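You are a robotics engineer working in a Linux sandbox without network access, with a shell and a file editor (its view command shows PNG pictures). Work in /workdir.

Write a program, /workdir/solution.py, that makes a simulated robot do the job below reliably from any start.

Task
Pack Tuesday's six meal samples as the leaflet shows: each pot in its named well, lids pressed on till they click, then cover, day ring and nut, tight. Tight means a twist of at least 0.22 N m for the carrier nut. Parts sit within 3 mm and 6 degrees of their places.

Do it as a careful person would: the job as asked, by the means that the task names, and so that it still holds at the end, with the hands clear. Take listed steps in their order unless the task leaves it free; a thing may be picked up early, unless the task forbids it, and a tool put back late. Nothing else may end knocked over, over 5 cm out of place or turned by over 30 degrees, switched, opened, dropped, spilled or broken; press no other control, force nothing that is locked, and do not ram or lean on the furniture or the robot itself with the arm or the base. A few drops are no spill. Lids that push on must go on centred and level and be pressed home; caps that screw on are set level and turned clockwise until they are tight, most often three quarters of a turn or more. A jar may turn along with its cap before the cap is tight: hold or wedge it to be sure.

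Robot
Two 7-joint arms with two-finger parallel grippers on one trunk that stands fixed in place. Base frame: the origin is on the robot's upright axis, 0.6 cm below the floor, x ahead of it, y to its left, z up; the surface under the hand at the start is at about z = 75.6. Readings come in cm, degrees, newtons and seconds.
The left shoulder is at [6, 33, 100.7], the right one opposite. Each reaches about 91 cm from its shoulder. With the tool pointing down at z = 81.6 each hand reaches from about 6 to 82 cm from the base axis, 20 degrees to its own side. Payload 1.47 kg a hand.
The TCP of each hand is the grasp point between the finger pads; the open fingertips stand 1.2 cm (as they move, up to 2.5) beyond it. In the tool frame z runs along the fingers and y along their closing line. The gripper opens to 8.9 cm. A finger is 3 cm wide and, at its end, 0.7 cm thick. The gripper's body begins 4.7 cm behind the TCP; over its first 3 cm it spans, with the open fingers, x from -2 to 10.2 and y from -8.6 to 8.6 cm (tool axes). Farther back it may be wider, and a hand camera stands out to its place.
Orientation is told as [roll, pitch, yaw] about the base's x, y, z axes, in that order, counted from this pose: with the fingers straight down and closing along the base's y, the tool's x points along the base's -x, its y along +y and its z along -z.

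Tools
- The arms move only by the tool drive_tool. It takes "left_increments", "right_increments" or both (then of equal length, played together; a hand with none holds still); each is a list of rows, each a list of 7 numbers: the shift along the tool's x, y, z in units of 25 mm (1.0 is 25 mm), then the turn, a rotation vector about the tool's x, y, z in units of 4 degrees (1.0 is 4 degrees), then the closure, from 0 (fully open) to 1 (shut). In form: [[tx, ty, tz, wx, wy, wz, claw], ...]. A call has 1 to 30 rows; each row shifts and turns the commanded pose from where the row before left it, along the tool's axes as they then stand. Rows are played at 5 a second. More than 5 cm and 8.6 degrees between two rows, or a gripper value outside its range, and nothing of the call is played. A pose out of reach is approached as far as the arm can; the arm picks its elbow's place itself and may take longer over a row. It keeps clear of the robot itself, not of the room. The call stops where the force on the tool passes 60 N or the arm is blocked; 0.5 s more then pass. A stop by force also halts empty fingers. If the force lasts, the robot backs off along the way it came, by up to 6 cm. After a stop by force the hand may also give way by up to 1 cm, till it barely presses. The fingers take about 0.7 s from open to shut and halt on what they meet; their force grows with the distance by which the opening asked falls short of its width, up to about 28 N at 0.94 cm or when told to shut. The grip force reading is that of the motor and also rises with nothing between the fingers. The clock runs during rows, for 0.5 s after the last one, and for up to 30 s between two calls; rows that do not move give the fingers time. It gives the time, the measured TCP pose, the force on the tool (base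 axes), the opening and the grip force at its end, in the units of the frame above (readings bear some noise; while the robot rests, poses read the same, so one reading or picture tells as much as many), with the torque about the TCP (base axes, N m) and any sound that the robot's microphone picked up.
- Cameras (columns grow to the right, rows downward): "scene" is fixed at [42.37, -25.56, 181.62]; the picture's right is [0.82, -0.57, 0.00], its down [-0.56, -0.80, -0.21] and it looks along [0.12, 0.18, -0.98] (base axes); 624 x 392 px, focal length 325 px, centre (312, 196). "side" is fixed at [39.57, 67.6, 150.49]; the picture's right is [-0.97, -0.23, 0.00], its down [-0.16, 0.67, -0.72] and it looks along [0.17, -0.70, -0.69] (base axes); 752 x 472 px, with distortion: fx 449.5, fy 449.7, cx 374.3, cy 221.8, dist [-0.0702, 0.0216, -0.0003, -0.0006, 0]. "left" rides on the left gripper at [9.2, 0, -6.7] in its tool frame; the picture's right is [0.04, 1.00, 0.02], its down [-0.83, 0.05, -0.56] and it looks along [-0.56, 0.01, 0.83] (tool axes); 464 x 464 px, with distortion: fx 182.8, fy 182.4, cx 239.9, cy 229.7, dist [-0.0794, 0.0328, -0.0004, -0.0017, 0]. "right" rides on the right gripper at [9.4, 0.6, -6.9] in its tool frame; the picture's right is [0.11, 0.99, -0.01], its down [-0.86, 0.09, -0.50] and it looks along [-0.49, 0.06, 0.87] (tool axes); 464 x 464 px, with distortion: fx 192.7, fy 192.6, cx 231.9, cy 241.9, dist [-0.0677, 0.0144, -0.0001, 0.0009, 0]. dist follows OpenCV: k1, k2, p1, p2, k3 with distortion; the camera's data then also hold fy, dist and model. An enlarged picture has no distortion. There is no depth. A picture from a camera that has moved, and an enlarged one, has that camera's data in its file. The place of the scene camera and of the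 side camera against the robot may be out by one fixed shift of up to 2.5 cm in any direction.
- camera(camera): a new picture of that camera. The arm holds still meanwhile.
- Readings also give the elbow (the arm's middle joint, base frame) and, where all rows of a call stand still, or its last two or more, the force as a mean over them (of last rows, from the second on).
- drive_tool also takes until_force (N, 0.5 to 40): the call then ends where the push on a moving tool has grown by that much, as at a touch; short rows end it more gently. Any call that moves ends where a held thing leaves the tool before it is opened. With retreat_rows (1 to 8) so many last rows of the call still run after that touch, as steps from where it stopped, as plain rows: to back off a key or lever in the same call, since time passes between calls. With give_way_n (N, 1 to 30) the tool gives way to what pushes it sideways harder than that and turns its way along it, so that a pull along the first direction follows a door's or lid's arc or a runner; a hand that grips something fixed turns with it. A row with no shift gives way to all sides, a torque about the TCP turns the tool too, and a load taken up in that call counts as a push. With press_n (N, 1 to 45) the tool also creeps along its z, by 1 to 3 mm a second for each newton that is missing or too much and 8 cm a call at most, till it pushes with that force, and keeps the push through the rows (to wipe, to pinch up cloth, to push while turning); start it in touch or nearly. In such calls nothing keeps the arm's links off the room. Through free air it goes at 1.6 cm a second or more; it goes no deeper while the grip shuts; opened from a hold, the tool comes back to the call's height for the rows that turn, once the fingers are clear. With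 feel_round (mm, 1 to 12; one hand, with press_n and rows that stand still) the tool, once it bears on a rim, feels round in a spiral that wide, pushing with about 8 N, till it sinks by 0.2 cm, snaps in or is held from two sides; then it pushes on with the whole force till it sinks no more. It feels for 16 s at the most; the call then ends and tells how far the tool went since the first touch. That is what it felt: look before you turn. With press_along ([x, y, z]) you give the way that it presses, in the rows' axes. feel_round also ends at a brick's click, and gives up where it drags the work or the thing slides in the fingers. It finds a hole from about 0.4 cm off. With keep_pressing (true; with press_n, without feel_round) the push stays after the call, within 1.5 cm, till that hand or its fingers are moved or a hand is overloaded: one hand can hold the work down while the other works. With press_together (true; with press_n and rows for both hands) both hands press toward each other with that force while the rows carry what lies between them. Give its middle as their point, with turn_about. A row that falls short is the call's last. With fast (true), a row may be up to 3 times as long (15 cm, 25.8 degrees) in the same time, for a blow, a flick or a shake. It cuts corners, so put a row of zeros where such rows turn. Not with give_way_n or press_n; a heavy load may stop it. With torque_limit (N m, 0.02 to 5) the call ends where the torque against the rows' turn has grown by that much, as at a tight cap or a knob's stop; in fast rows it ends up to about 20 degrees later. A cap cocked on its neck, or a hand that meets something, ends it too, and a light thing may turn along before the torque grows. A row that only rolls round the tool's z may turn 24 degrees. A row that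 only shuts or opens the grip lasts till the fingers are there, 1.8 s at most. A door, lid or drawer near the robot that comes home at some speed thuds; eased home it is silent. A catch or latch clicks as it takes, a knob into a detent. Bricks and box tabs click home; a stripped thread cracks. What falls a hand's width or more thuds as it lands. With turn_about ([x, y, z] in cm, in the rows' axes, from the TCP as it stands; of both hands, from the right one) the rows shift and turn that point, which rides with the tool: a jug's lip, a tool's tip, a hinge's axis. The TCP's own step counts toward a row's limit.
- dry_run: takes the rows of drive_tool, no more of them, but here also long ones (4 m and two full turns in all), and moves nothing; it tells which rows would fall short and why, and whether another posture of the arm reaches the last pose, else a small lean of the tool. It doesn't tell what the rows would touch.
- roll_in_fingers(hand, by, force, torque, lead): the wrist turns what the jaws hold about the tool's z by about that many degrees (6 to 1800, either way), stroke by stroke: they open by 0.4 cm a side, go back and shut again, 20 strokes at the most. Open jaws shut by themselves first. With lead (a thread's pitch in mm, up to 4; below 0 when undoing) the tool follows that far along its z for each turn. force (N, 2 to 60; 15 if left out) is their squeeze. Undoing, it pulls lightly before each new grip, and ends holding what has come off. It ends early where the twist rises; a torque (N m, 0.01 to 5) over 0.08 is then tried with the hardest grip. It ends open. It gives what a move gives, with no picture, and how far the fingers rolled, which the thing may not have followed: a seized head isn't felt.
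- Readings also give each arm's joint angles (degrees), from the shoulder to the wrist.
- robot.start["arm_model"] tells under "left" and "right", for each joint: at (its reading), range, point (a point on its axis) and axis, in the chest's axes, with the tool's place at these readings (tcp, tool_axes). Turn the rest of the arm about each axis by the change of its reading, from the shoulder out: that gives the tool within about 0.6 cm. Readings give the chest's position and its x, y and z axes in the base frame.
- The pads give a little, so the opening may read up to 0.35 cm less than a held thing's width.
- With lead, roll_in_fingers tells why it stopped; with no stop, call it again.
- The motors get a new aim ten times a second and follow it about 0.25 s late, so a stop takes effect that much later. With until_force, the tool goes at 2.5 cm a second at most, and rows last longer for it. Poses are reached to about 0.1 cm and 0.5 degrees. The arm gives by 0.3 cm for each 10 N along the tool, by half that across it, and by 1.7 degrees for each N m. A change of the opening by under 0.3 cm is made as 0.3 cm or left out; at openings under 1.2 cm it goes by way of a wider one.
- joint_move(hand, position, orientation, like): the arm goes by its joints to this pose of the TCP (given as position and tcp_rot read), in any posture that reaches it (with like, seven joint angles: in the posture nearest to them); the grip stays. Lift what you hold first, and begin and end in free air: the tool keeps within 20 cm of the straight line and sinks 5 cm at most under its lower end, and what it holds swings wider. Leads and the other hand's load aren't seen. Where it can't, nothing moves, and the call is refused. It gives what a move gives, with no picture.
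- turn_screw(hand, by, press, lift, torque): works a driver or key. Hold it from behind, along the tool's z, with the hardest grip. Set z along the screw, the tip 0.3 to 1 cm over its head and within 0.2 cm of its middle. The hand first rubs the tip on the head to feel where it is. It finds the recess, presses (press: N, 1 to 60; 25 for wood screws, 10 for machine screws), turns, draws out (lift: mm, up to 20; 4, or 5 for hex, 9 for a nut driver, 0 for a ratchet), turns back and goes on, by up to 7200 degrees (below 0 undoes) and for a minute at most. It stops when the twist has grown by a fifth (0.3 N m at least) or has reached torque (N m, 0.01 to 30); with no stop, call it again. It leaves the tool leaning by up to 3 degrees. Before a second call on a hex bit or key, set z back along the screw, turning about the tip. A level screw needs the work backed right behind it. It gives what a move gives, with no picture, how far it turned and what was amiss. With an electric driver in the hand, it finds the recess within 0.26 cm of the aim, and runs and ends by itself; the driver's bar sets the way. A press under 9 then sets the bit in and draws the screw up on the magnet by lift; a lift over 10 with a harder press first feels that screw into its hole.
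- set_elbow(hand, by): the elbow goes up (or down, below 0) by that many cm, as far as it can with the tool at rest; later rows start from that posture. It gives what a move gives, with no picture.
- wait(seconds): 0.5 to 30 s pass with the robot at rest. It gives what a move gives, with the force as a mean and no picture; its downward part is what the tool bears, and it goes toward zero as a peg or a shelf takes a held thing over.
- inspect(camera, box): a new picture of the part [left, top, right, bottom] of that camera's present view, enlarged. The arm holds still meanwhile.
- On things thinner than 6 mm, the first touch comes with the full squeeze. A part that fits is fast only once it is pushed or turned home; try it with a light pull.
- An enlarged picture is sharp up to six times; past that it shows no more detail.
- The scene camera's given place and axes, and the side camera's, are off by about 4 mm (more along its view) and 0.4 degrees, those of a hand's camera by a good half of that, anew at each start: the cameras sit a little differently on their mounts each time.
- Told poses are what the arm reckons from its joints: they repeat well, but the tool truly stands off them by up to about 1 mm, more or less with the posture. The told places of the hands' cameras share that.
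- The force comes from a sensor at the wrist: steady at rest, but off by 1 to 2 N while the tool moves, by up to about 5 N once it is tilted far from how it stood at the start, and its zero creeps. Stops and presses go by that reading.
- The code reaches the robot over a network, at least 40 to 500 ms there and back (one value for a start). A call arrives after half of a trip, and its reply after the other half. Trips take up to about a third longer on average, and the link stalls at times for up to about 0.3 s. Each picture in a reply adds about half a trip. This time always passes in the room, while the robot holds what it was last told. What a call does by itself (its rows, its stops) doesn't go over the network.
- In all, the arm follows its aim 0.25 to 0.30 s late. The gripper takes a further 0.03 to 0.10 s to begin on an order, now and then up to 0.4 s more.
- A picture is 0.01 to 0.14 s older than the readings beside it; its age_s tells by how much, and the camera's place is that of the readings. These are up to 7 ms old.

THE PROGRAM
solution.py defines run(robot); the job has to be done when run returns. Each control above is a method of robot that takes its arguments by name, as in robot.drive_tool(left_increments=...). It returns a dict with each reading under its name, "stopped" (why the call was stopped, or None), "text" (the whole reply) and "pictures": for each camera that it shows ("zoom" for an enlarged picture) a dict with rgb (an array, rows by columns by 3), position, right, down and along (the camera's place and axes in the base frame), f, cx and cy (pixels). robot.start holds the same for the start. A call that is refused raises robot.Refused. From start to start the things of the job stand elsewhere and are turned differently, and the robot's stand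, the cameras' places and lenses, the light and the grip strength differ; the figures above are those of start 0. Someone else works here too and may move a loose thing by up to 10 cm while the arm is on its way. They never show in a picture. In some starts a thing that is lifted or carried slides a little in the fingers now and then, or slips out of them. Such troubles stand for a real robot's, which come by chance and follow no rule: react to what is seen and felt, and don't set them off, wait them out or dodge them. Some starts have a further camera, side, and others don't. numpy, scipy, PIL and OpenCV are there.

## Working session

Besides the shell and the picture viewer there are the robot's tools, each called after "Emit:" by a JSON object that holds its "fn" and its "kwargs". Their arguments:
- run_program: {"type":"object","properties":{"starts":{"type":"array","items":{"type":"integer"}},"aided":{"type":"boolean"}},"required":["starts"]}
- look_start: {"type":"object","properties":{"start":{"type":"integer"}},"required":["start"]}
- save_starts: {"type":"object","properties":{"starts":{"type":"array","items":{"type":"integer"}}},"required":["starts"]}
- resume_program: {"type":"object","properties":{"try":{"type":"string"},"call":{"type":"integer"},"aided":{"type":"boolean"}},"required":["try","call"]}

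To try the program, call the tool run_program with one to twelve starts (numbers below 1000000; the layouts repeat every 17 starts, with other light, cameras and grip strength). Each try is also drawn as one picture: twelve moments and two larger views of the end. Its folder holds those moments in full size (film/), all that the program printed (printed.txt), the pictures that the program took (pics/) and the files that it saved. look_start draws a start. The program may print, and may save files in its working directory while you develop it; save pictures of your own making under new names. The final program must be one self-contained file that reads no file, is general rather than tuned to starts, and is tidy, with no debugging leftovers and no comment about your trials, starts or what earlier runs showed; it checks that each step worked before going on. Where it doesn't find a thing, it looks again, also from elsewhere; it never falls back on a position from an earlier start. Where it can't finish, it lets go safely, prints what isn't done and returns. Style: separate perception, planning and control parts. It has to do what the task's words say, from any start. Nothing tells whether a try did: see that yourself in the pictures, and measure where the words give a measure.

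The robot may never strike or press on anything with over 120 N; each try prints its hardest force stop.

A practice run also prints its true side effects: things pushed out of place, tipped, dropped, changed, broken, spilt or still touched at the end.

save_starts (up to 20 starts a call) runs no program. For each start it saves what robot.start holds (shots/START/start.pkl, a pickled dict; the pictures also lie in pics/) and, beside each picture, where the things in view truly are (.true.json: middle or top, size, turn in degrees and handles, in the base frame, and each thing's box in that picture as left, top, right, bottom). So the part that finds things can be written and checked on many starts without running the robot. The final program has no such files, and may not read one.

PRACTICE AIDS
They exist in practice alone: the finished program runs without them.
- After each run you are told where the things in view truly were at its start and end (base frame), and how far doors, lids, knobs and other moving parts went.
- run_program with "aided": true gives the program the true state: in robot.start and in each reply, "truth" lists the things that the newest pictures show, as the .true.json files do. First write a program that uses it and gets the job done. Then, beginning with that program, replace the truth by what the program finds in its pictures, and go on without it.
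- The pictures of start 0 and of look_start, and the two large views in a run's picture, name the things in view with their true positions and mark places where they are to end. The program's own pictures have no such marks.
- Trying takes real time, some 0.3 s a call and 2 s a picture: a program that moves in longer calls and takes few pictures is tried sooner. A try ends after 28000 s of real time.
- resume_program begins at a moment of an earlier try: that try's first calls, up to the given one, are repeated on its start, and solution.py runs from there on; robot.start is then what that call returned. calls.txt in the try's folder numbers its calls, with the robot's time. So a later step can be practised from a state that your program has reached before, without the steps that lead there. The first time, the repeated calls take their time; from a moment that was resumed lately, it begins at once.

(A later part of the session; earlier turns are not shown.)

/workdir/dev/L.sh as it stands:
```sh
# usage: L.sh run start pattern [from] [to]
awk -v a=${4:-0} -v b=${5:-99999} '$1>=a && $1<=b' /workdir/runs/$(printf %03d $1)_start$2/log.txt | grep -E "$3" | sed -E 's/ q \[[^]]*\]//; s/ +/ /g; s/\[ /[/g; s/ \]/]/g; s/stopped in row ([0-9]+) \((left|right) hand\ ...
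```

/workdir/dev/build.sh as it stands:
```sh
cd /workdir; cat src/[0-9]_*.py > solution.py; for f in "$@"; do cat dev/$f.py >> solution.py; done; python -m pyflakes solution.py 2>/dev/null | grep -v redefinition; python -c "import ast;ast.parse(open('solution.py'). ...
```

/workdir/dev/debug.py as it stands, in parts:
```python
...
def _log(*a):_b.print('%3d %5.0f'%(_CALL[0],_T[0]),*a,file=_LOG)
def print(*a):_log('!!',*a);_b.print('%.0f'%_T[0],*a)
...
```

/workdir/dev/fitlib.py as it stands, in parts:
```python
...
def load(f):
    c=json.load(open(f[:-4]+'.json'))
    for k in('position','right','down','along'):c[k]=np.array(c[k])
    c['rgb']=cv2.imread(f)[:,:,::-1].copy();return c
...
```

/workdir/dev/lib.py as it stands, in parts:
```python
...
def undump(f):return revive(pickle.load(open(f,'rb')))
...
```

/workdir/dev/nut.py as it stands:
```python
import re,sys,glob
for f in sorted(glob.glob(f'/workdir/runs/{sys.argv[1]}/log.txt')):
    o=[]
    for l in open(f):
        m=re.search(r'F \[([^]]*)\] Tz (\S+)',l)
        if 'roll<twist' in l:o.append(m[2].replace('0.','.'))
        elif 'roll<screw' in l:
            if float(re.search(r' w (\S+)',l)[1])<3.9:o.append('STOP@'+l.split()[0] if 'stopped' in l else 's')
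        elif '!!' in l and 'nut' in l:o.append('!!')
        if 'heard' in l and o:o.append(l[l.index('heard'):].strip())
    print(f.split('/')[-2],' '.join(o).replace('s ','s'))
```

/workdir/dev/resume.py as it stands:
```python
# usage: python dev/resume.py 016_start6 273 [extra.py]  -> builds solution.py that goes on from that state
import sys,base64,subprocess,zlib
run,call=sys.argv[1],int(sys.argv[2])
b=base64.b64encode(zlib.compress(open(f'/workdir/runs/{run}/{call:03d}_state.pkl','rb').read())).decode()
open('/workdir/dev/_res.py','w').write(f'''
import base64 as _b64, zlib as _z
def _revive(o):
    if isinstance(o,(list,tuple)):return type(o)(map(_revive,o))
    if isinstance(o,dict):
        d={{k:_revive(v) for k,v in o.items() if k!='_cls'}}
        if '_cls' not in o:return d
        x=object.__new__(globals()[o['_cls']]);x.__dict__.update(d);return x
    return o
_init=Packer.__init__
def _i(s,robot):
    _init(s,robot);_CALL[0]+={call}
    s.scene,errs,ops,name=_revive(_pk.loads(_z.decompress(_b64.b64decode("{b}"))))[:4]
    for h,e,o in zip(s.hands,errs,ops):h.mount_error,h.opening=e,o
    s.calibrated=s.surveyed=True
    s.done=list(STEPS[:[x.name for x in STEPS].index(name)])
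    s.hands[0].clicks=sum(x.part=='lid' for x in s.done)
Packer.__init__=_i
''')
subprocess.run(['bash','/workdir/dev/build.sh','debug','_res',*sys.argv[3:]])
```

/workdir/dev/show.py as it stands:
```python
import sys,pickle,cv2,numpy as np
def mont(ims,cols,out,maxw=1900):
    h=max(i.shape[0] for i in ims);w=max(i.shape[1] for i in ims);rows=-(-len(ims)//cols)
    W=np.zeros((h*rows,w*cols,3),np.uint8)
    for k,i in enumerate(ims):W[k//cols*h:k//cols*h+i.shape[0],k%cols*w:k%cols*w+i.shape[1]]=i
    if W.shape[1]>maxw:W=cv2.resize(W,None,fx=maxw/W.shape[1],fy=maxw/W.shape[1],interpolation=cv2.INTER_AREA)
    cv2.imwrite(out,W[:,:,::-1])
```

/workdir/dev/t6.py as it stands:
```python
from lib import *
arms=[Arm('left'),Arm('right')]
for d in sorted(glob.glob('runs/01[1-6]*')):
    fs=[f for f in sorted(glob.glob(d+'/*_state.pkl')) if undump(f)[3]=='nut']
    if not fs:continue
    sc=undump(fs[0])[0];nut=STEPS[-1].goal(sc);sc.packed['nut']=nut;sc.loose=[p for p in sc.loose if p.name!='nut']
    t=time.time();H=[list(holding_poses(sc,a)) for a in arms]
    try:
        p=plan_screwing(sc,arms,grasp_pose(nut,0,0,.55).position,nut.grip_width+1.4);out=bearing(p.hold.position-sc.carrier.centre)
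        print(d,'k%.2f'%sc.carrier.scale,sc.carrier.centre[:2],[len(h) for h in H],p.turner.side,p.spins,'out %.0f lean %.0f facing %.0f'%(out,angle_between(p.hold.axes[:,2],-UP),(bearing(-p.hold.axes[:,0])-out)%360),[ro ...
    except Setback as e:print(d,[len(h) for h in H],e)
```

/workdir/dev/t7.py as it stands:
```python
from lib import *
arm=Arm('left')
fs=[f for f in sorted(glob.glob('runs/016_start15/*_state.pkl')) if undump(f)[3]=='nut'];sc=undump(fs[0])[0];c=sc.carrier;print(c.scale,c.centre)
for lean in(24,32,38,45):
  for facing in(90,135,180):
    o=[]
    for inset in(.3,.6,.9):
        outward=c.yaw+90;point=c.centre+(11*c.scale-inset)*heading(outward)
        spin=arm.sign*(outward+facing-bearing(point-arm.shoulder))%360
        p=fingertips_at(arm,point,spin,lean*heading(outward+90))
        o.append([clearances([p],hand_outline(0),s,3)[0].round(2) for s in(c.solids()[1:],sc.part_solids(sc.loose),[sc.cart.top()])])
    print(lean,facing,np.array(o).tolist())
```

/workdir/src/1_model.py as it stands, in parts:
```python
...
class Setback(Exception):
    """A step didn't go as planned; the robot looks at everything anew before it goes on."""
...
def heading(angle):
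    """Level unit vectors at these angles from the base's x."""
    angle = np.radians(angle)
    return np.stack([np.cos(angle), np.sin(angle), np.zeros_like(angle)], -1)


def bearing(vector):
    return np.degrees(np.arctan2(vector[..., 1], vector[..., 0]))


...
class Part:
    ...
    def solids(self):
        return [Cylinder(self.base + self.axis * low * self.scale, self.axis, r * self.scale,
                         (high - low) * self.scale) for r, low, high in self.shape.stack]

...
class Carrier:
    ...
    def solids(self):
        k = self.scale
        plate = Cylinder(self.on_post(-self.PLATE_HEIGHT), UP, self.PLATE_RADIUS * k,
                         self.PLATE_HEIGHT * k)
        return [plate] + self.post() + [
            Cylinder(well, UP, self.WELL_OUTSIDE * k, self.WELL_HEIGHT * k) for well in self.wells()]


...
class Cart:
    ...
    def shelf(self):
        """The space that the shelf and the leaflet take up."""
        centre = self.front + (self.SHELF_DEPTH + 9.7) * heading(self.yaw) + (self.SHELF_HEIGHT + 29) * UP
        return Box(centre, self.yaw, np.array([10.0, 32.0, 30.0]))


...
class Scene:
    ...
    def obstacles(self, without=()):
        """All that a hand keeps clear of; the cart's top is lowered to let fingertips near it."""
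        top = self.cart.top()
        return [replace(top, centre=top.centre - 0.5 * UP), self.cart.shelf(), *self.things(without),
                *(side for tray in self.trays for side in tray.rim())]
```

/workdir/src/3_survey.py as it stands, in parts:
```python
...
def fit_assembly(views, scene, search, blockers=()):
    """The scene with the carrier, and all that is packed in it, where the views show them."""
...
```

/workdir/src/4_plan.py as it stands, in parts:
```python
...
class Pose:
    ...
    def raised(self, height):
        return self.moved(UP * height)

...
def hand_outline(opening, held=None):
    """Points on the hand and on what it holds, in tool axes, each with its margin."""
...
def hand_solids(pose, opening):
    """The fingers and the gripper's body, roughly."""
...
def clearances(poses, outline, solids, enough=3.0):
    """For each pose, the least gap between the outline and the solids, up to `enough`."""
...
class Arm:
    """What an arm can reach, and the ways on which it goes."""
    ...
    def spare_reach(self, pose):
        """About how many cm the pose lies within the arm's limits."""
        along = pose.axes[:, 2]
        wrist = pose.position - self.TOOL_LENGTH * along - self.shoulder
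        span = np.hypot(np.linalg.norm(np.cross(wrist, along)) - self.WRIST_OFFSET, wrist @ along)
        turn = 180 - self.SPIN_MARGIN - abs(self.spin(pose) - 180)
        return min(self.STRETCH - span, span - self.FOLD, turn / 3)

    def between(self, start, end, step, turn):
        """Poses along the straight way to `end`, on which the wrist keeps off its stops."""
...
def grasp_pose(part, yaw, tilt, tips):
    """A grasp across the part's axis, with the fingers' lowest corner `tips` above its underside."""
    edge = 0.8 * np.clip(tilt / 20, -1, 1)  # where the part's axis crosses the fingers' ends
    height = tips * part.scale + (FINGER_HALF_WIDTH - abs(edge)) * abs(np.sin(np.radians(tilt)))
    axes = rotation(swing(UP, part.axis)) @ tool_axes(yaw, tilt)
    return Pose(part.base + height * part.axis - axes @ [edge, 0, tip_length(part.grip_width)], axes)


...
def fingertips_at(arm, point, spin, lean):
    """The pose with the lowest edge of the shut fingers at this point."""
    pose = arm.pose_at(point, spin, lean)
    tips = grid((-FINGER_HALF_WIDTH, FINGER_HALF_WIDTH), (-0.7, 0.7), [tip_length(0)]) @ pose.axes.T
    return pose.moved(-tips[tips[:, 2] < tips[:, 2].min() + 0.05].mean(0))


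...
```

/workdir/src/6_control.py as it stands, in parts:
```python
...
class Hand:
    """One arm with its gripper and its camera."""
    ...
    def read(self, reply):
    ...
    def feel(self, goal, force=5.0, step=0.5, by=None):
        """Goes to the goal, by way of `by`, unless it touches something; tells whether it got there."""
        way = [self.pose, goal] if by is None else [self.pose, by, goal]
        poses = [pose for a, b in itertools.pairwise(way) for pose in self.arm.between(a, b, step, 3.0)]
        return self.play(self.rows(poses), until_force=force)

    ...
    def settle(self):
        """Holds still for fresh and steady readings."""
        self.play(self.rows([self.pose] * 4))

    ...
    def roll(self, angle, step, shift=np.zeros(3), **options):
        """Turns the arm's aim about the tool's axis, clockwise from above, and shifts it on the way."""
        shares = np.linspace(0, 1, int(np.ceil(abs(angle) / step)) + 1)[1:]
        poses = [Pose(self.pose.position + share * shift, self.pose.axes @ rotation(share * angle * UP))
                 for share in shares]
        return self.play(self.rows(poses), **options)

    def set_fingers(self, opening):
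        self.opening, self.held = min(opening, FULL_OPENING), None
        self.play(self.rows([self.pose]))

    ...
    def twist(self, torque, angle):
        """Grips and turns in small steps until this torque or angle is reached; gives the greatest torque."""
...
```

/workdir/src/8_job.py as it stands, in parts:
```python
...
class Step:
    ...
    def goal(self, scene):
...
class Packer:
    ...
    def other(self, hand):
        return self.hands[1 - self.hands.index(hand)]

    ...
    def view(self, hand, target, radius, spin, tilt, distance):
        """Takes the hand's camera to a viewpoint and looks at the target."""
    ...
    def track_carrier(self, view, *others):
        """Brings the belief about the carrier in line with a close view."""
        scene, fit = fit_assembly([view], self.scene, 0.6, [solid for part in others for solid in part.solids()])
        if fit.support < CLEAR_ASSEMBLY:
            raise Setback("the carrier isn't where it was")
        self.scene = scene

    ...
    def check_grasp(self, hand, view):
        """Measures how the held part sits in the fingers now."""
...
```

```bash
cd /workdir && dev/E <<'E'
sub(4,"range(6), (24, 32), (90, 180, 270))","range(6), (26, 32, 38), (90, 180, 270))")
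sub(4,"carrier.scale - 0.6) * heading(outward)","carrier.scale - 0.55) * heading(outward)")
sub(4,"if room > 0.05 and","if room > 0 and")
E
python dev/t6.py; cat >> dev/t7.py <<'E'
print()
for arm in(Arm('left'),Arm('right')):
  for gap in range(6):
    outward=c.yaw+30+60*gap;point=c.centre+(11*c.scale-.55)*heading(outward);o=[]
    for facing in(90,180,270):
        spin=arm.sign*(outward+facing-bearing(point-arm.shoulder))%360
        p=fingertips_at(arm,point,spin,32*heading(outward+90));o.append((int(spin),round(arm.spare_reach(p),1),clearances([p.raised(.5)],hand_outline(0),sc.obstacles())[0].round(2)))
    print(arm.side,int(outward%360),np.array(o).tolist())
E
python dev/t7.py | tail -12
```

```text
runs/011_start21 k1.00 [64.98  6.43] [21, 18] left (np.int64(220), np.int64(20)) out -116 lean 38 facing 180 [np.float64(0.5)] 0.8s
runs/016_start0 k1.00 [61.93 -3.16] [22, 21] right (np.int64(20), np.int64(220)) out 111 lean 38 facing 180 [np.float64(0.5)] 0.8s
runs/016_start14 k0.98 [54.7   1.83] [24, 26] right (np.int64(20), np.int64(220)) out 123 lean 38 facing 180 [np.float64(0.47)] 0.8s
runs/016_start15 k0.88 [65.85 10.12] [14, 12] left (np.int64(220), np.int64(20)) out -77 lean 38 facing 180 [np.float64(0.17)] 0.8s
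runs/016_start16 k0.99 [47.22 10.35] [20, 16] right (np.int64(20), np.int64(220)) out 112 lean 38 facing 180 [np.float64(0.5)] 0.8s
runs/016_start19 k0.93 [46.6  13.08] [28, 18] right (np.int64(20), np.int64(220)) out 65 lean 38 facing 180 [np.float64(0.38)] 0.9s
runs/016_start2 k0.93 [52.7  14.29] [24, 18] left (np.int64(220), np.int64(20)) out -114 lean 38 facing 180 [np.float64(0.32)] 0.8s
runs/016_start23 k1.02 [55.59  0.97] [24, 20] right (np.int64(20), np.int64(220)) out 116 lean 38 facing 180 [np.float64(0.5)] 0.8s
runs/016_start25 k1.00 [53.94  4.25] [19, 21] left (np.int64(220), np.int64(20)) out -87 lean 38 facing 180 [np.float64(0.5)] 0.8s
runs/016_start6 k1.02 [55.53  1.22] [24, 20] right (np.int64(20), np.int64(220)) out 117 lean 38 facing 180 [np.float64(0.5)] 0.9s
runs/016_start8 k1.00 [54.08  4.37] [20, 21] left (np.int64(220), np.int64(20)) out -86 lean 38 facing 180 [np.float64(0.5)] 0.8s
left 43 [[147.0, -6.8, -9.01], [237.0, -6.2, -8.44], [327.0, -6.8, -9.01]]
left 103 [[206.0, 15.9, 0.06], [296.0, 15.0, 0.09], [26.0, 2.8, 0.06]]
left 163 [[274.0, 18.2, 0.06], [4.0, -4.4, 0.02], [94.0, 18.2, 0.06]]
left 223 [[342.0, -0.2, 0.06], [72.0, 12.6, 0.08], [162.0, 12.7, 0.06]]
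left 283 [[40.0, -9.3, 0.06], [130.0, -8.7, 0.09], [220.0, -9.3, -0.22]]
left 343 [[93.0, -17.5, -10.1], [183.0, -16.8, -10.36], [273.0, -17.5, -10.1]]
right 43 [[263.0, -27.1, -9.01], [173.0, -26.3, -8.44], [83.0, -27.1, -9.01]]
right 103 [[208.0, -15.0, 0.06], [118.0, -14.5, 0.09], [28.0, -15.0, 0.06]]
right 163 [[148.0, 7.9, 0.06], [58.0, 7.6, 0.02], [328.0, 4.3, 0.06]]
right 223 [[81.0, 18.0, 0.06], [351.0, -3.1, 0.08], [261.0, 18.0, 0.06]]
right 283 [[15.0, -1.0, 0.06], [285.0, 2.2, 0.09], [195.0, 2.2, -0.22]]
right 343 [[317.0, -19.6, -10.1], [227.0, -19.1, -10.36], [137.0, -19.6, -10.1]]
```

```bash
cd /workdir && dev/E <<'E'
sub(4,"range(6), (26, 32, 38), (90, 180, 270))","range(6), (26, 33), (90, 180, 270))")
sub(4,"if room > 0 and","if room > -0.1 and")
sub(6,'''        total = np.zeros(3)
        while self.force''','''        total = np.zeros(3)
        self.settle()
        while self.force''')
sub(6,'''            self.roll(3.0, 1.5)
''','''            self.roll(3.0, 1.5)
            self.settle()
            self.settle()
            self.read(self.robot.wait(seconds=0.8))
''')
sub(8,'''    def track_carrier(self, view, *others):
        """Brings the belief about the carrier in line with a close view."""
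        scene, fit = fit_assembly([view], self.scene, 0.6, [solid for part in others for solid in part.solids()])
''','''    def track_carrier(self, view, blockers):
        """Brings the belief about the carrier in line with a close view."""
        scene, fit = fit_assembly([view], self.scene, 0.6, blockers)
''')
sub(8,"self.track_carrier(view, self.check_grasp(hand, view))","self.track_carrier(view, self.check_grasp(hand, view).solids())")
sub(8,"self.track_carrier(view, goal)","self.track_carrier(view, goal.solids())")
sub(8,'''        self.track_carrier(view, self.scene.packed["nut"])
''','''        self.track_carrier(view, hand_solids(self.other(hand).pose, self.other(hand).width))
''')
sub(8,'''        if not holder.feel(hold.raised(1.0)) or holder.feel(hold.raised(-1.2), 4.0, 0.3):
            raise Setback("the fingers didn't come to rest on a lid to hold the carrier")
''','''        if holder.feel(hold.raised(0.5)):
            holder.feel(hold.raised(-1.0), 4.0, 0.3)
        if np.linalg.norm(holder.pose.position - hold.position) > 0.9:
            raise Setback("the fingers didn't come to rest on the carrier's plate")
''')
sub(8,"HOLDING_FORCE = 9.67, 0.125, 14.0","HOLDING_FORCE = 9.67, 0.125, 12.0")
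E
python dev/resume.py 016_start6 273
```

```text
(no output)
```

Emit:
{"fn": "resume_program", "kwargs": {"try": "016_start6", "call": 273, "aided": true}}

```text
start 6: the program ran to its end; ended at 997 s after 257 calls; force stops 0; side effects: none; picture: runs/017_start6/film.png
truly, at the start (base frame, cm): sample carrier middle [55.7, 1.1, 81.4], turned -93.0 degrees; soup sample pot middle [52.5, 36.6, 78.5], turned -12.0 degrees; stew sample pot middle [52.3, -14.2, 78.5], turned 152.0 degrees; peas sample pot middle [51.1, 27.0, 78.5], turned -106.0 degrees; mash sample pot middle [49.5, -34.0, 78.5], turned 177.0 degrees; carrots sample pot middle [51.4, 17.5, 78.5], turned 15.0 degrees; berries sample pot middle [50.4, -26.0, 78.5], turned -63.0 degrees; carrier cover middle [66.0, 25.6, 76.5], turned 108.0 degrees; tuesday ring middle [59.1, -25.0, 76.1], turned -69.0 degrees; sample lid middle [43.4, 20.3, 76.3], turned -48.0 degrees; sample lid middle [43.4, 35.1, 76.3], turned -146.0 degrees; sample lid middle [42.6, 27.8, 76.3], turned -100.0 degrees; sample lid middle [40.4, -32.9, 76.3], turned -127.0 degrees; sample lid middle [44.3, -14.8, 76.3], turned 152.0 degrees; sample lid middle [40.9, -22.6, 76.3], turned -34.0 degrees; carrier nut middle [66.5, -21.4, 76.5], turned -81.0 degrees
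truly, at the end (base frame, cm): sample carrier middle [55.6, 1.1, 81.4], turned -94.0 degrees; soup sample pot middle [56.0, 8.4, 79.2], turned -66.0 degrees; stew sample pot middle [62.2, 4.3, 79.2], turned -179.0 degrees; peas sample pot middle [61.7, -2.9, 79.2], turned -130.0 degrees; mash sample pot middle [55.0, -6.3, 79.2], turned -136.0 degrees; carrots sample pot middle [48.8, -2.1, 79.2], turned 4.0 degrees; berries sample pot middle [49.4, 5.4, 79.2], turned -22.0 degrees; carrier cover middle [55.6, 1.0, 83.8], turned 71.0 degrees; tuesday ring middle [55.5, 1.1, 85.4], turned -46.0 degrees; sample lid middle [62.2, 4.3, 81.9], turned -54.0 degrees; sample lid middle [48.8, -2.1, 81.9], turned 141.0 degrees; sample lid middle [49.4, 5.4, 81.9], turned -100.0 degrees; sample lid middle [55.0, -6.3, 81.9], turned 4.0 degrees; sample lid middle [61.7, -2.9, 81.9], turned 144.0 degrees; sample lid middle [56.0, 8.4, 81.9], turned -22.0 degrees; carrier nut middle [55.6, 1.1, 87.0], turned 72.0 degrees
997 All is packed and the nut is tight.
```

```bash
cd /workdir && W=220 bash dev/L.sh 17 6 'lower|feel_round|tighten|push_down|sight_nut' | head -30;  bash dev/L.sh 17 6 'twist' | awk '{for(i=1;i<=NF;i++)if($i=="Tz")printf "%s%s ", ($4~/^roll/?"| ":($4~/^set_f/?"\nG":"")),$(i+1)}'
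```

```text
284 530 r feel<lower [55.05 1.49 91.77] F [-0.2 -0.3 -0.5] Tz 0.03 w 3.44
285 533 r feel<lower [55.19 1.41 90.24] F [2.4 -0.6 0.7] Tz 0.02 w 3.44 TOUCH 9
289 539 r travel<tighten_nut [55.81 0.98 93.15] F [0.4 -0.2 0.1] Tz -0.01 w 4.72
290 545 l travel<tighten_nut [43.33 27.1 91.07] F [-0.7 -0.2 0.] Tz 0.07 w 0.0
291 550 l travel<tighten_nut [49.08 14.02 85.02] F [-0.8 -0.2 -0.1] Tz 0.09 w 0.0
292 550 ASM track_carrier<sight_nut [-0.08 0.09 -0.01 -0.2] sup 0.68 268 [55.46 1.17 76.26] 26.4
292 550 FIT sight_nut nut [-0.07 -0.09 0.05 0. -0. 0.] sup 0.96 116 [55.61 1.06 86.79]
293 553 l feel<tighten_nut [50.62 10.51 79.61] F [-0.5 -0.5 -0.1] Tz 0.08 w 0.0
294 555 l feel<tighten_nut [50.6 10.55 79.06] F [-0.7 -0.5 -0.4] Tz 0.09 w 0.0 TOUCH 4
295 556 l settle<push_down [50.6 10.54 79.06] F [-0.7 -0.4 -0.3] Tz 0.09 w 0.0
296 557 l shift<push_down [50.61 10.55 79.05] F [-1.2 -2.1 9.5] Tz 0.12 w 0.0
297 558 l shift<push_down [50.61 10.56 79.05] F [-3.3 -1.8 13.4] Tz 0.14 w 0.0
298 558 ASM track_carrier<sight_nut [-0.01 0.01 -0. -0.02] sup 0.67 245 [55.44 1.17 76.26] 26.4
298 558 FIT sight_nut nut [0. -0.01 -0.01 0. -0. 0.] sup 0.96 117 [55.6 1.06 86.78]
299 562 r travel<tighten_nut [55.52 1.2 92.77] F [0.1 -0.5 -0.3] Tz -0.01 w 4.72
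300 563 r feel<tighten_nut [55.68 1. 91.57] F [0.1 0.1 0.2] Tz 0.0 w 4.72
301 564 r feel<tighten_nut [55.57 1.03 89.81] F [0.2 -0.4 0.] Tz -0.01 w 4.72
350 742 l settle<push_down [50.65 10.58 79.07] F [-0.7 -0.8 -0.1] Tz 0.11 w 0.0
351 743 l shift<push_down [50.65 10.59 79.06] F [-3.5 -1.1 10.2] Tz 0.11 w 0.0
439 863 l settle<push_down [50.7 10.58 79.08] F [-0.5 -0.5 -0.2] Tz 0.1 w 0.0
440 864 l shift<push_down [50.7 10.59 79.07] F [-3.3 -0.9 10.1] Tz 0.12 w 0.0
523 976 r shift<tighten_nut [55.59 1.11 92.64] F [0.2 -0.3 -0.1] Tz -0.01 w 4.72
524 978 r travel<tighten_nut [55.78 1.08 93.22] F [0.2 -0.6 0.] Tz -0.01 w 4.72
525 980 l shift<tighten_nut [50.57 10.67 81.59] F [-1. -0.5 -0.2] Tz 0.14 w 0.0
526 981 l shift<tighten_nut [48.86 14.07 87.4] F [-0.6 -0.5 0.] Tz 0.1 w 0.0
529 992 ASM track_carrier<sight_nut [0.02 -0.02 -0.01 -0.58] sup 0.69 257 [55.46 1.15 76.26] 25.8
529 992 FIT sight_nut nut [-0.01 0.04 -0.83 0. -0. -0.] sup 0.91 117 [55.61 1.07 85.95]

G-0.08 | 0.2 0.15 0.07 0.14 | 0.24 0.21 0.13 0.15 | 0.29 0.13 0.12 0.01 | 0.28 0.09 0.04 -0.04 | 0.42 0.1 0.24 0.0 | 0.4 0.29 0.0 0.0 | 0.32 0.17 -0.05 -0.01 | 0.28 0.21 -0.15 -0.17 | 0.26 -0.02 -0.16 -0.17 | 0.16 -0.11 -0.01 -0.26 | 0.25 0.16 -0.03 -0.04 | 0.49 0.25 0.18 0.01 | 0.54 0.33 0.25 0.17 | 0.49 0.3 0.16 0.13 | 0.58 0.38 0.19 0.22 | 0.67 0.38 0.25 0.18 | 0.49 0.26 0.24 0.15 | 0.31 0.18 0.19 0.19 | 0.43 0.22 0.11 0.13 | 0.37 0.17 0.07 0.11 
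G0.09 | 0.36 0.06 0.03 0.22 | 0.24 0.2 0.03 -0.11 | 0.24 0.06 0.08 -0.05 | -0.13 -0.2 -0.18 0.0 | 0.44 0.09 0.17 0.15 | 0.64 0.22 0.33 0.02 | 0.51 0.32 0.21 0.33 | 0.51 0.21 0.16 0.19 | 0.46 0.25 0.24 0.18 | 0.37 0.11 0.08 0.05 | 0.38 0.23 0.13 -0.03 | 0.25 0.09 -0.11 0.02 | 0.24 0.02 0.0 -0.19 | 0.21 0.03 -0.09 -0.17 | 0.31 0.2 0.08 -0.09 | 0.49 0.17 0.28 0.1 | 0.67 0.42 0.3 0.24 | 0.54 0.36 0.25 0.21 | 0.44 0.24 0.13 0.1 | 0.45 0.22 0.1 0.09 
```

```bash
cd /workdir && python dev/nut.py '016_*'; W=250 bash dev/L.sh 17 6 '.' 343 353; cat > dev/x1.py <<'E'

def run(robot):
    h=Hand(robot,'right');g=Hand(robot,'left');g.opening=0;h.opening=4.72
    def T():
        t={x['name']:x for x in robot.camera(camera='right')['truth']};k=[k for k in t['carrier nut'] if 'turn' in k][0]
        return 'nut %.1f carrier %.1f ring %.1f z %s'%(t['carrier nut'][k],t['sample carrier'][k],t['tuesday ring'][k],t['carrier nut'].get('foot_top_z'))
    _log('X',T())
    for aim in(.22,.28,.36,.36,.45,.55):
        z=h.torque[2];h.set_fingers(0);o=[]
        for i in range(14):
            h.roll(3,1.5);o.append(round(h.torque[2]-z,2))
            if o[-1]>=aim:break
        h.set_fingers(4.72);_log('X',aim,np.array(o),T());h.roll(-3*len(o)+7,8)
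    h.roll(40,8)
    for aim in(.15,.22,.28,.36,.45):
        z=h.torque[2];h.set_fingers(0);o=[]
        for i in range(6):
            h.roll(-3,1.5);o.append(round(h.torque[2]-z,2))
            if -o[-1]>=aim:break
        h.set_fingers(4.72);_log('X',-aim,np.array(o),T());h.roll(3*len(o),8)
E
bash dev/build.sh debug x1
```

```text
016_start0 sssssssssssssSTOP@431 .1 .11 .22 .28 .23 .27 .37 !! STOP@484 .46 !!
016_start14 !! !! !! !! !!
016_start15 ssssssssssssssssSTOP@413 .17 .12 .19 .19 .2 .27 .32 .32 .38 !!
016_start16 sssssssssSTOP@332 heard: pop stopped in row 16 (left hand): the torque grew by the amount asked; the commanded pose isnow the measured one .05 .16 .17 .2 .03 .32 .31 .45 heard: snap !!
016_start19 sssssssssssssssssssSTOP@390 .13 .16 .19 .15 .07 .22 .22 .3 .36 !!
016_start2 sssssssssssssssssSTOP@389 .07 .1 .15 .11 .14 .21 .22 heard: pop .26 .3 .35 heard: snap !!
016_start23 ssssssssssssSTOP@455 .2 .24 .12 .14 .21 .36 !!
016_start25 sssssssssssSTOP@399 .16 .24 .3 .34 .27 .12 .2 .32 .21 .2 .32 .21 .17 .15 .11 .14 .14 .11 .07 .11 !! STOP@466 .18 .35 .19 .23 .25 .17 .26 .23 .2 .15 .15 .13 .15 .16 .1 .17 .26 .16 .08 .27 !!
016_start6 !! !! !! !! !!
016_start8 sssssssssssSTOP@365 .19 .26 .31 .24 .11 .33 .31 .39 !! !! !! STOP@475 .43 !!
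343 724 r roll<screw [55.58 1.18 89.] F [-2. -0.1 -0.1] Tz -0.05 w 3.32
344 725 r set_fingers<screw [55.64 1.14 89.09] F [0.3 -0.3 0.1] Tz -0.02 w 4.76
345 730 r roll<screw [55.56 1.22 89.09] F [0.2 -0.4 0.2] Tz -0.01 w 4.76
346 731 r set_fingers<screw [55.61 1.15 89.14] F [1.1 0.6 -0.1] Tz 0.02 w 3.44
347 735 r roll<screw [55.57 1.14 89.09] F [0.3 -0.6 0.1] Tz -0.17 w 3.44 stopped in row 17 (right hand): the torque grew by the amount asked; the commanded pose is now the measured on
348 736 r set_fingers<screw [55.57 1.14 89.09] F [0. -0.3 -0.1] Tz -0.02 w 4.84
349 740 r roll<screw [55.54 1.23 89.1] F [0.2 -0.3 -0.2] Tz -0.02 w 4.84
350 742 l settle<push_down [50.65 10.58 79.07] F [-0.7 -0.8 -0.1] Tz 0.11 w 0.0
351 743 l shift<push_down [50.65 10.59 79.06] F [-3.5 -1.1 10.2] Tz 0.11 w 0.0
352 745 r set_fingers<twist [55.55 1.15 89.08] F [-2.4 -0.6 1.] Tz -0.08 w 3.4
353 746 r roll<twist [55.55 1.15 89.08] F [-2.6 1.2 0.] Tz 0.2 w 3.4
```

Emit:
{"fn": "resume_program", "kwargs": {"try": "017_start6", "call": 351, "aided": true}}

```text
start 6: the program crashed; ended at 743 s after 3 calls; force stops 0; side effects: samples base is still touched; picture: runs/018_start6/film.png
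truly, at the start (base frame, cm): sample carrier middle [55.7, 1.1, 81.4], turned -93.0 degrees; soup sample pot middle [52.5, 36.6, 78.5], turned -12.0 degrees; stew sample pot middle [52.3, -14.2, 78.5], turned 152.0 degrees; peas sample pot middle [51.1, 27.0, 78.5], turned -106.0 degrees; mash sample pot middle [49.5, -34.0, 78.5], turned 177.0 degrees; carrots sample pot middle [51.4, 17.5, 78.5], turned 15.0 degrees; berries sample pot middle [50.4, -26.0, 78.5], turned -63.0 degrees; carrier cover middle [66.0, 25.6, 76.5], turned 108.0 degrees; tuesday ring middle [59.1, -25.0, 76.1], turned -69.0 degrees; sample lid middle [43.4, 20.3, 76.3], turned -48.0 degrees; sample lid middle [43.4, 35.1, 76.3], turned -146.0 degrees; sample lid middle [42.6, 27.8, 76.3], turned -100.0 degrees; sample lid middle [40.4, -32.9, 76.3], turned -127.0 degrees; sample lid middle [44.3, -14.8, 76.3], turned 152.0 degrees; sample lid middle [40.9, -22.6, 76.3], turned -34.0 degrees; carrier nut middle [66.5, -21.4, 76.5], turned -81.0 degrees
truly, at the end (base frame, cm): sample carrier middle [55.6, 1.1, 81.4], turned -93.0 degrees; soup sample pot middle [55.9, 8.5, 79.2], turned -65.0 degrees; stew sample pot middle [62.1, 4.4, 79.2], turned -178.0 degrees; mash sample pot middle [55.0, -6.3, 79.2], turned -136.0 degrees; carrots sample pot middle [48.9, -2.2, 79.2], turned 5.0 degrees; berries sample pot middle [49.4, 5.3, 79.2], turned -21.0 degrees; carrier cover middle [55.6, 1.0, 83.8], turned 72.0 degrees; tuesday ring middle [55.5, 1.2, 85.4], turned -45.0 degrees; sample lid middle [62.1, 4.4, 81.9], turned -54.0 degrees; sample lid middle [48.9, -2.2, 81.9], turned 142.0 degrees; sample lid middle [49.4, 5.3, 81.9], turned -100.0 degrees; sample lid middle [55.0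, -6.3, 81.9], turned 5.0 degrees; sample lid middle [61.8, -2.8, 81.9], turned 145.0 degrees; sample lid middle [55.9, 8.5, 81.9], turned -22.0 degrees; carrier nut middle [55.6, 1.1, 87.0], turned 100.0 degrees; grey parts tray middle [57.2, 26.6, 75.7], turned -94.0 degrees
Traceback (most recent call last):
  File "solution.py", line 1774, in run
    _log('X',T())
             ~^^
  File "solution.py", line 1772, in T
    t={x['name']:x for x in robot.camera(camera='right')['truth']};k=[k for k in t['carrier nut'] if 'turn' in k][0]
                                                                     ~~~~~~~~~~~~~~~~~~~~~~~~~~~~~~~~~~~~~~~~~~~~^^^
IndexError: list index out of range
```

```bash
cd /workdir && W=250 bash dev/L.sh 18 6 ' X |heard'
```

```text
(no output)
```

```bash
cd /workdir && python -c "
import json,glob
f=glob.glob('shots/0/pics/*.true.json')[0];d=json.load(open(f));print([x for x in (d if isinstance(d,list) else d['things']) if 'nut' in x['name']])"
```

```text
[{'name': 'carrier nut', 'centre': [77.0, -22.6, 77.0], 'size': [3.4, 3.4, 1.9], 'yaw': -87.0, 'tilt': 0, 'foot_top_z': [76.1, 78.0], 'box': [308, 164, 321, 175]}]
```

```bash
cd /workdir && sed -i "s/k=\[k for k in t\['carrier nut'\] if 'turn' in k\]\[0\]/k='yaw'/" dev/x1.py && bash dev/build.sh debug x1
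```

```text
(no output)
```

Emit:
{"fn": "resume_program", "kwargs": {"try": "017_start6", "call": 351, "aided": true}}

```text
start 6: the program ran to its end; ended at 809 s after 74 calls; force stops 0; side effects: samples base is still touched; picture: runs/019_start6/film.png
truly, at the start (base frame, cm): sample carrier middle [55.7, 1.1, 81.4], turned -93.0 degrees; soup sample pot middle [52.5, 36.6, 78.5], turned -12.0 degrees; stew sample pot middle [52.3, -14.2, 78.5], turned 152.0 degrees; peas sample pot middle [51.1, 27.0, 78.5], turned -106.0 degrees; mash sample pot middle [49.5, -34.0, 78.5], turned 177.0 degrees; carrots sample pot middle [51.4, 17.5, 78.5], turned 15.0 degrees; berries sample pot middle [50.4, -26.0, 78.5], turned -63.0 degrees; carrier cover middle [66.0, 25.6, 76.5], turned 108.0 degrees; tuesday ring middle [59.1, -25.0, 76.1], turned -69.0 degrees; sample lid middle [43.4, 20.3, 76.3], turned -48.0 degrees; sample lid middle [43.4, 35.1, 76.3], turned -146.0 degrees; sample lid middle [42.6, 27.8, 76.3], turned -100.0 degrees; sample lid middle [40.4, -32.9, 76.3], turned -127.0 degrees; sample lid middle [44.3, -14.8, 76.3], turned 152.0 degrees; sample lid middle [40.9, -22.6, 76.3], turned -34.0 degrees; carrier nut middle [66.5, -21.4, 76.5], turned -81.0 degrees
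truly, at the end (base frame, cm): sample carrier middle [55.6, 1.1, 81.4], turned -93.0 degrees; soup sample pot middle [55.9, 8.4, 79.2], turned -65.0 degrees; stew sample pot middle [62.1, 4.4, 79.2], turned -178.0 degrees; carrots sample pot middle [48.8, -2.2, 79.2], turned 5.0 degrees; berries sample pot middle [49.4, 5.3, 79.2], turned -22.0 degrees; carrier cover middle [55.6, 1.0, 83.8], turned 72.0 degrees; tuesday ring middle [55.5, 1.1, 85.4], turned -45.0 degrees; sample lid middle [62.1, 4.4, 81.9], turned -54.0 degrees; sample lid middle [48.8, -2.2, 81.9], turned 142.0 degrees; sample lid middle [49.4, 5.3, 81.9], turned -100.0 degrees; sample lid middle [55.0, -6.3, 81.9], turned 4.0 degrees; sample lid middle [61.7, -2.9, 81.9], turned 145.0 degrees; sample lid middle [55.9, 8.4, 81.9], turned -22.0 degrees; carrier nut middle [55.6, 1.1, 87.0], turned 86.0 degrees; grey parts tray middle [57.2, 26.6, 75.7], turned -94.0 degrees; monday ring middle [61.6, -16.5, 76.1], turned -95.0 degrees
```

```bash
cd /workdir && W=250 bash dev/L.sh 19 6 ' X |heard'
```

```text
 0 743 X nut 100.0 carrier -93.0 ring -45.0 z [86.1, 88.0]
 0 748 X 0.22 [0.21 0.25] nut 95.0 carrier -93.0 ring -45.0 z [86.1, 88.0]
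 0 752 X 0.28 [0.3] nut 92.0 carrier -93.0 ring -45.0 z [86.1, 88.0]
 0 756 X 0.36 [0.36] nut 90.0 carrier -93.0 ring -45.0 z [86.1, 88.0]
 0 764 X 0.36 [0.22 0.16 0.32 0.44] nut 86.0 carrier -93.0 ring -45.0 z [86.1, 88.0]
 0 769 X 0.45 [0.27 0.45] nut 85.0 carrier -93.0 ring -45.0 z [86.1, 88.0]
 0 774 X 0.55 [0.41 0.55] nut 80.0 carrier -93.0 ring -45.0 z [86.1, 88.0]
 0 780 X -0.15 [-0.33] nut 80.0 carrier -93.0 ring -45.0 z [86.1, 88.0]
 0 784 X -0.22 [-0.3] nut 80.0 carrier -93.0 ring -45.0 z [86.1, 88.0]
 0 789 X -0.28 [-0.31] nut 81.0 carrier -93.0 ring -45.0 z [86.1, 88.0]
 0 798 X -0.36 [-0.32 -0.23 -0.16 -0.35 -0.39] nut 83.0 carrier -93.0 ring -45.0 z [86.1, 88.0]
 0 808 X -0.45 [-0.39 -0.29 -0.28 -0.13 -0.42 -0.28] nut 86.0 carrier -93.0 ring -45.0 z [86.1, 88.0]
```

```bash
cd /workdir && dev/E <<'E'
between(6,'    def twist(self','    def take_rest_posture','''    def twist(self, torque, angle):
        """Grips and turns on in small steps, by `angle` at most; tells whether the torque was reached."""
        unloaded = self.torque[2]
        self.set_fingers(0.0)
        for _ in range(int(angle / 3)):
            self.roll(3.0, 1.5)
            if self.torque[2] - unloaded >= torque:
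                return True
        return False

''')
E
cat > dev/t4.py <<'E'
from lib import *
fs=[f for f in sorted(glob.glob('runs/016_start14/*_state.pkl')) if undump(f)[3]=='nut'];print(fs);sc=undump(fs[0])[0]
nut=[p for p in sc.loose if p.name=='nut'][0];print(sc.cart,nut.base,'depth',(nut.base-sc.cart.front)@heading(sc.cart.yaw),[(p.name,p.base) for p in sc.loose],sc.trays)
o=hand_outline(nut.grip_width+.8)
for arm in(Arm('right'),Arm('left')):
 for tilt in(20,-20,28,-28,36,-36,45,-45):
    r=[]
    for yaw in np.arange(0,360,6.):
        p=grasp_pose(nut,yaw,tilt,.4)
        r.append((min(arm.spare_reach(p),1),clearances([p],o,[sc.cart.shelf()])[0],clearances([p.raised(3.5)],o,[sc.cart.shelf()])[0],clearances([p],o,[s for s in sc.obstacles([nut])])[0],yaw,arm.spin(p)))
    r=np.array(r);print(arm.side,tilt,r[r[:,:4].min(1).argmax()])
E
python dev/t4.py; grep -E "nut middle" -o runs/016_start14/*.txt | head -1; bash dev/L.sh 16 14 'SURVEY' | cut -c1-50; grep -o "('nut'[^)]*)" runs/016_start14/log.txt
```

```text
['runs/016_start14/339_state.pkl', 'runs/016_start14/358_state.pkl', 'runs/016_start14/377_state.pkl']
Cart(front=array([38.13,  0.04, 75.99]), yaw=np.float64(6.0)) [ 73.15 -20.87  76.45] depth 32.63727869929853 [('Monday ring', array([ 64.31, -15.53,  76.45])), ('Wednesday ring', array([ 65.16, -31.54,  76.46])), ('nut', array([ 73.15, -20.87,  76.45]))] [Tray(centre=array([ 60.02, -23.73,  75.99]), yaw=np.float64(3.0), scale=np.float64(0.9762235870397925), half=array([17.4, 12.4])), Tray(centre=array([54.85, 29.41, 75.99]), yaw=np.float64(6.75), scale=np.float64(0.9762235870397925), half=array([17.4, 12.4]))]
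right 20 [ -0.58  -0.48  -1.15  -0.48 354.    16.26]
right -20 [  1.    -1.78  -2.3   -1.78 120.   250.3 ]
right 28 [  1.     0.03   0.03   0.03 348.    22.38]
right -28 [  1.    -1.52  -1.95  -1.52 114.   256.6 ]
right 36 [  1.     1.67   1.67   0.87 348.    22.49]
right -36 [  1.    -1.18  -1.18  -1.18 252.   117.66]
right 45 [  0.7    2.9    2.9   -0.26  30.   339.91]
right -45 [  1.    -0.43  -0.43  -0.43 246.   123.43]
left 20 [ -7.43  -2.33  -2.84  -2.33 324.     2.74]
left -20 [ -7.43  -4.15  -4.15  -4.15 144.   182.74]
left 28 [ -4.53  -0.83  -1.23  -0.83 330.     8.78]
left -28 [ -4.41  -3.34  -3.96  -3.34 144.   182.75]
left 36 [ -2.3    0.65   0.65   0.65 336.    14.87]
left -36 [ -2.04  -1.94  -1.94  -1.94 132.   170.65]
left 45 [ -0.64   2.9    2.9   -0.42 342.    21.01]
left -45 [ -0.21  -0.43  -0.43  -0.43 126.   164.53]
 40 87 SURVEY k 0.976 [54.78 1.81 77.18] [38.07 0.
 67 145 SURVEY k 0.976 [54.8 1.81 77.18] [38.09 0.
133 275 SURVEY k 0.976 [54.84 1.8 77.18] [38.13 0.
358 717 SURVEY k 0.976 [54.74 1.82 77.18] [38.18 0
377 777 SURVEY k 0.976 [54.74 1.72 77.18] [38.03 -
396 838 SURVEY k 0.976 [54.75 1.79 77.18] [38.04 0
('nut', 73.1, -20.9)
('nut', 73.1, -20.9)
('nut', 73.1, -20.9)
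('nut', 73.1, -20.8)
('nut', 73.1, -20.9)
('nut', 73.1, -20.9)
```

```bash
cd /workdir && ls runs/016_start14/film runs/016_start14/pics | tail -24 | tr '\n' ' '; python - <<'E'
import json,glob,numpy as np
for s in range(17):
    T={}
    for f in glob.glob(f'shots/{s}/pics/*.true.json'):
        d=json.load(open(f));T.update({x['name']:x for x in (d if isinstance(d,list) else d['things'])})
    print(s,T['sample carrier']['centre'][:2],T.get('carrier nut',{}).get('centre'),end=' | ')
print(list(T))
E
```

```text
421_zoom.json 421_zoom.png 423_zoom.json 423_zoom.png 425_zoom.json 425_zoom.png 428_zoom.json 428_zoom.png 430_zoom.json 430_zoom.png 432_zoom.json 432_zoom.png 434_zoom.json 434_zoom.png 436_zoom.json 436_zoom.png 439_zoom.json 439_zoom.png 441_zoom.json 441_zoom.png 443_zoom.json 443_zoom.png 445_zoom.json 445_zoom.png 0 [62.3, -3.1] [77.0, -22.6, 77.0] | 1 [57.4, 19.5] [66.9, 0.6, 75.6] | 2 [46.7, 13.0] [61.0, -6.2, 77.0] | 3 [56.3, 1.9] [72.2, -18.1, 75.6] | 4 [64.9, 6.5] [77.0, -18.0, 76.4] | 5 [47.5, 8.4] [64.9, -10.5, 75.5] | 6 [55.7, 1.1] [66.5, -21.4, 76.5] | 7 [62.6, 14.9] [76.6, -4.4, 77.4] | 8 [54.3, 4.3] [64.8, -19.0, 76.1] | 9 [65.6, 12.2] [76.0, -9.5, 77.4] | 10 [54.6, 9.2] [65.6, -14.6, 75.9] | 11 [62.6, 11.5] [77.7, -11.1, 77.2] | 12 [57.0, 16.1] [72.0, -8.9, 77.1] | 13 [48.8, -3.4] [60.5, -22.5, 76.7] | 14 [54.8, 1.8] [73.2, -20.8, 77.3] | 15 [66.0, 10.1] [74.8, -10.0, 76.2] | 16 [47.3, 10.3] [61.1, 41.0, 76.8] | ['sample carrier', 'soup sample pot', 'stew sample pot', 'peas sample pot', 'mash sample pot', 'carrots sample pot', 'berries sample pot', 'carrier cover', 'tuesday ring', 'sample lid', 'carrier nut']
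```

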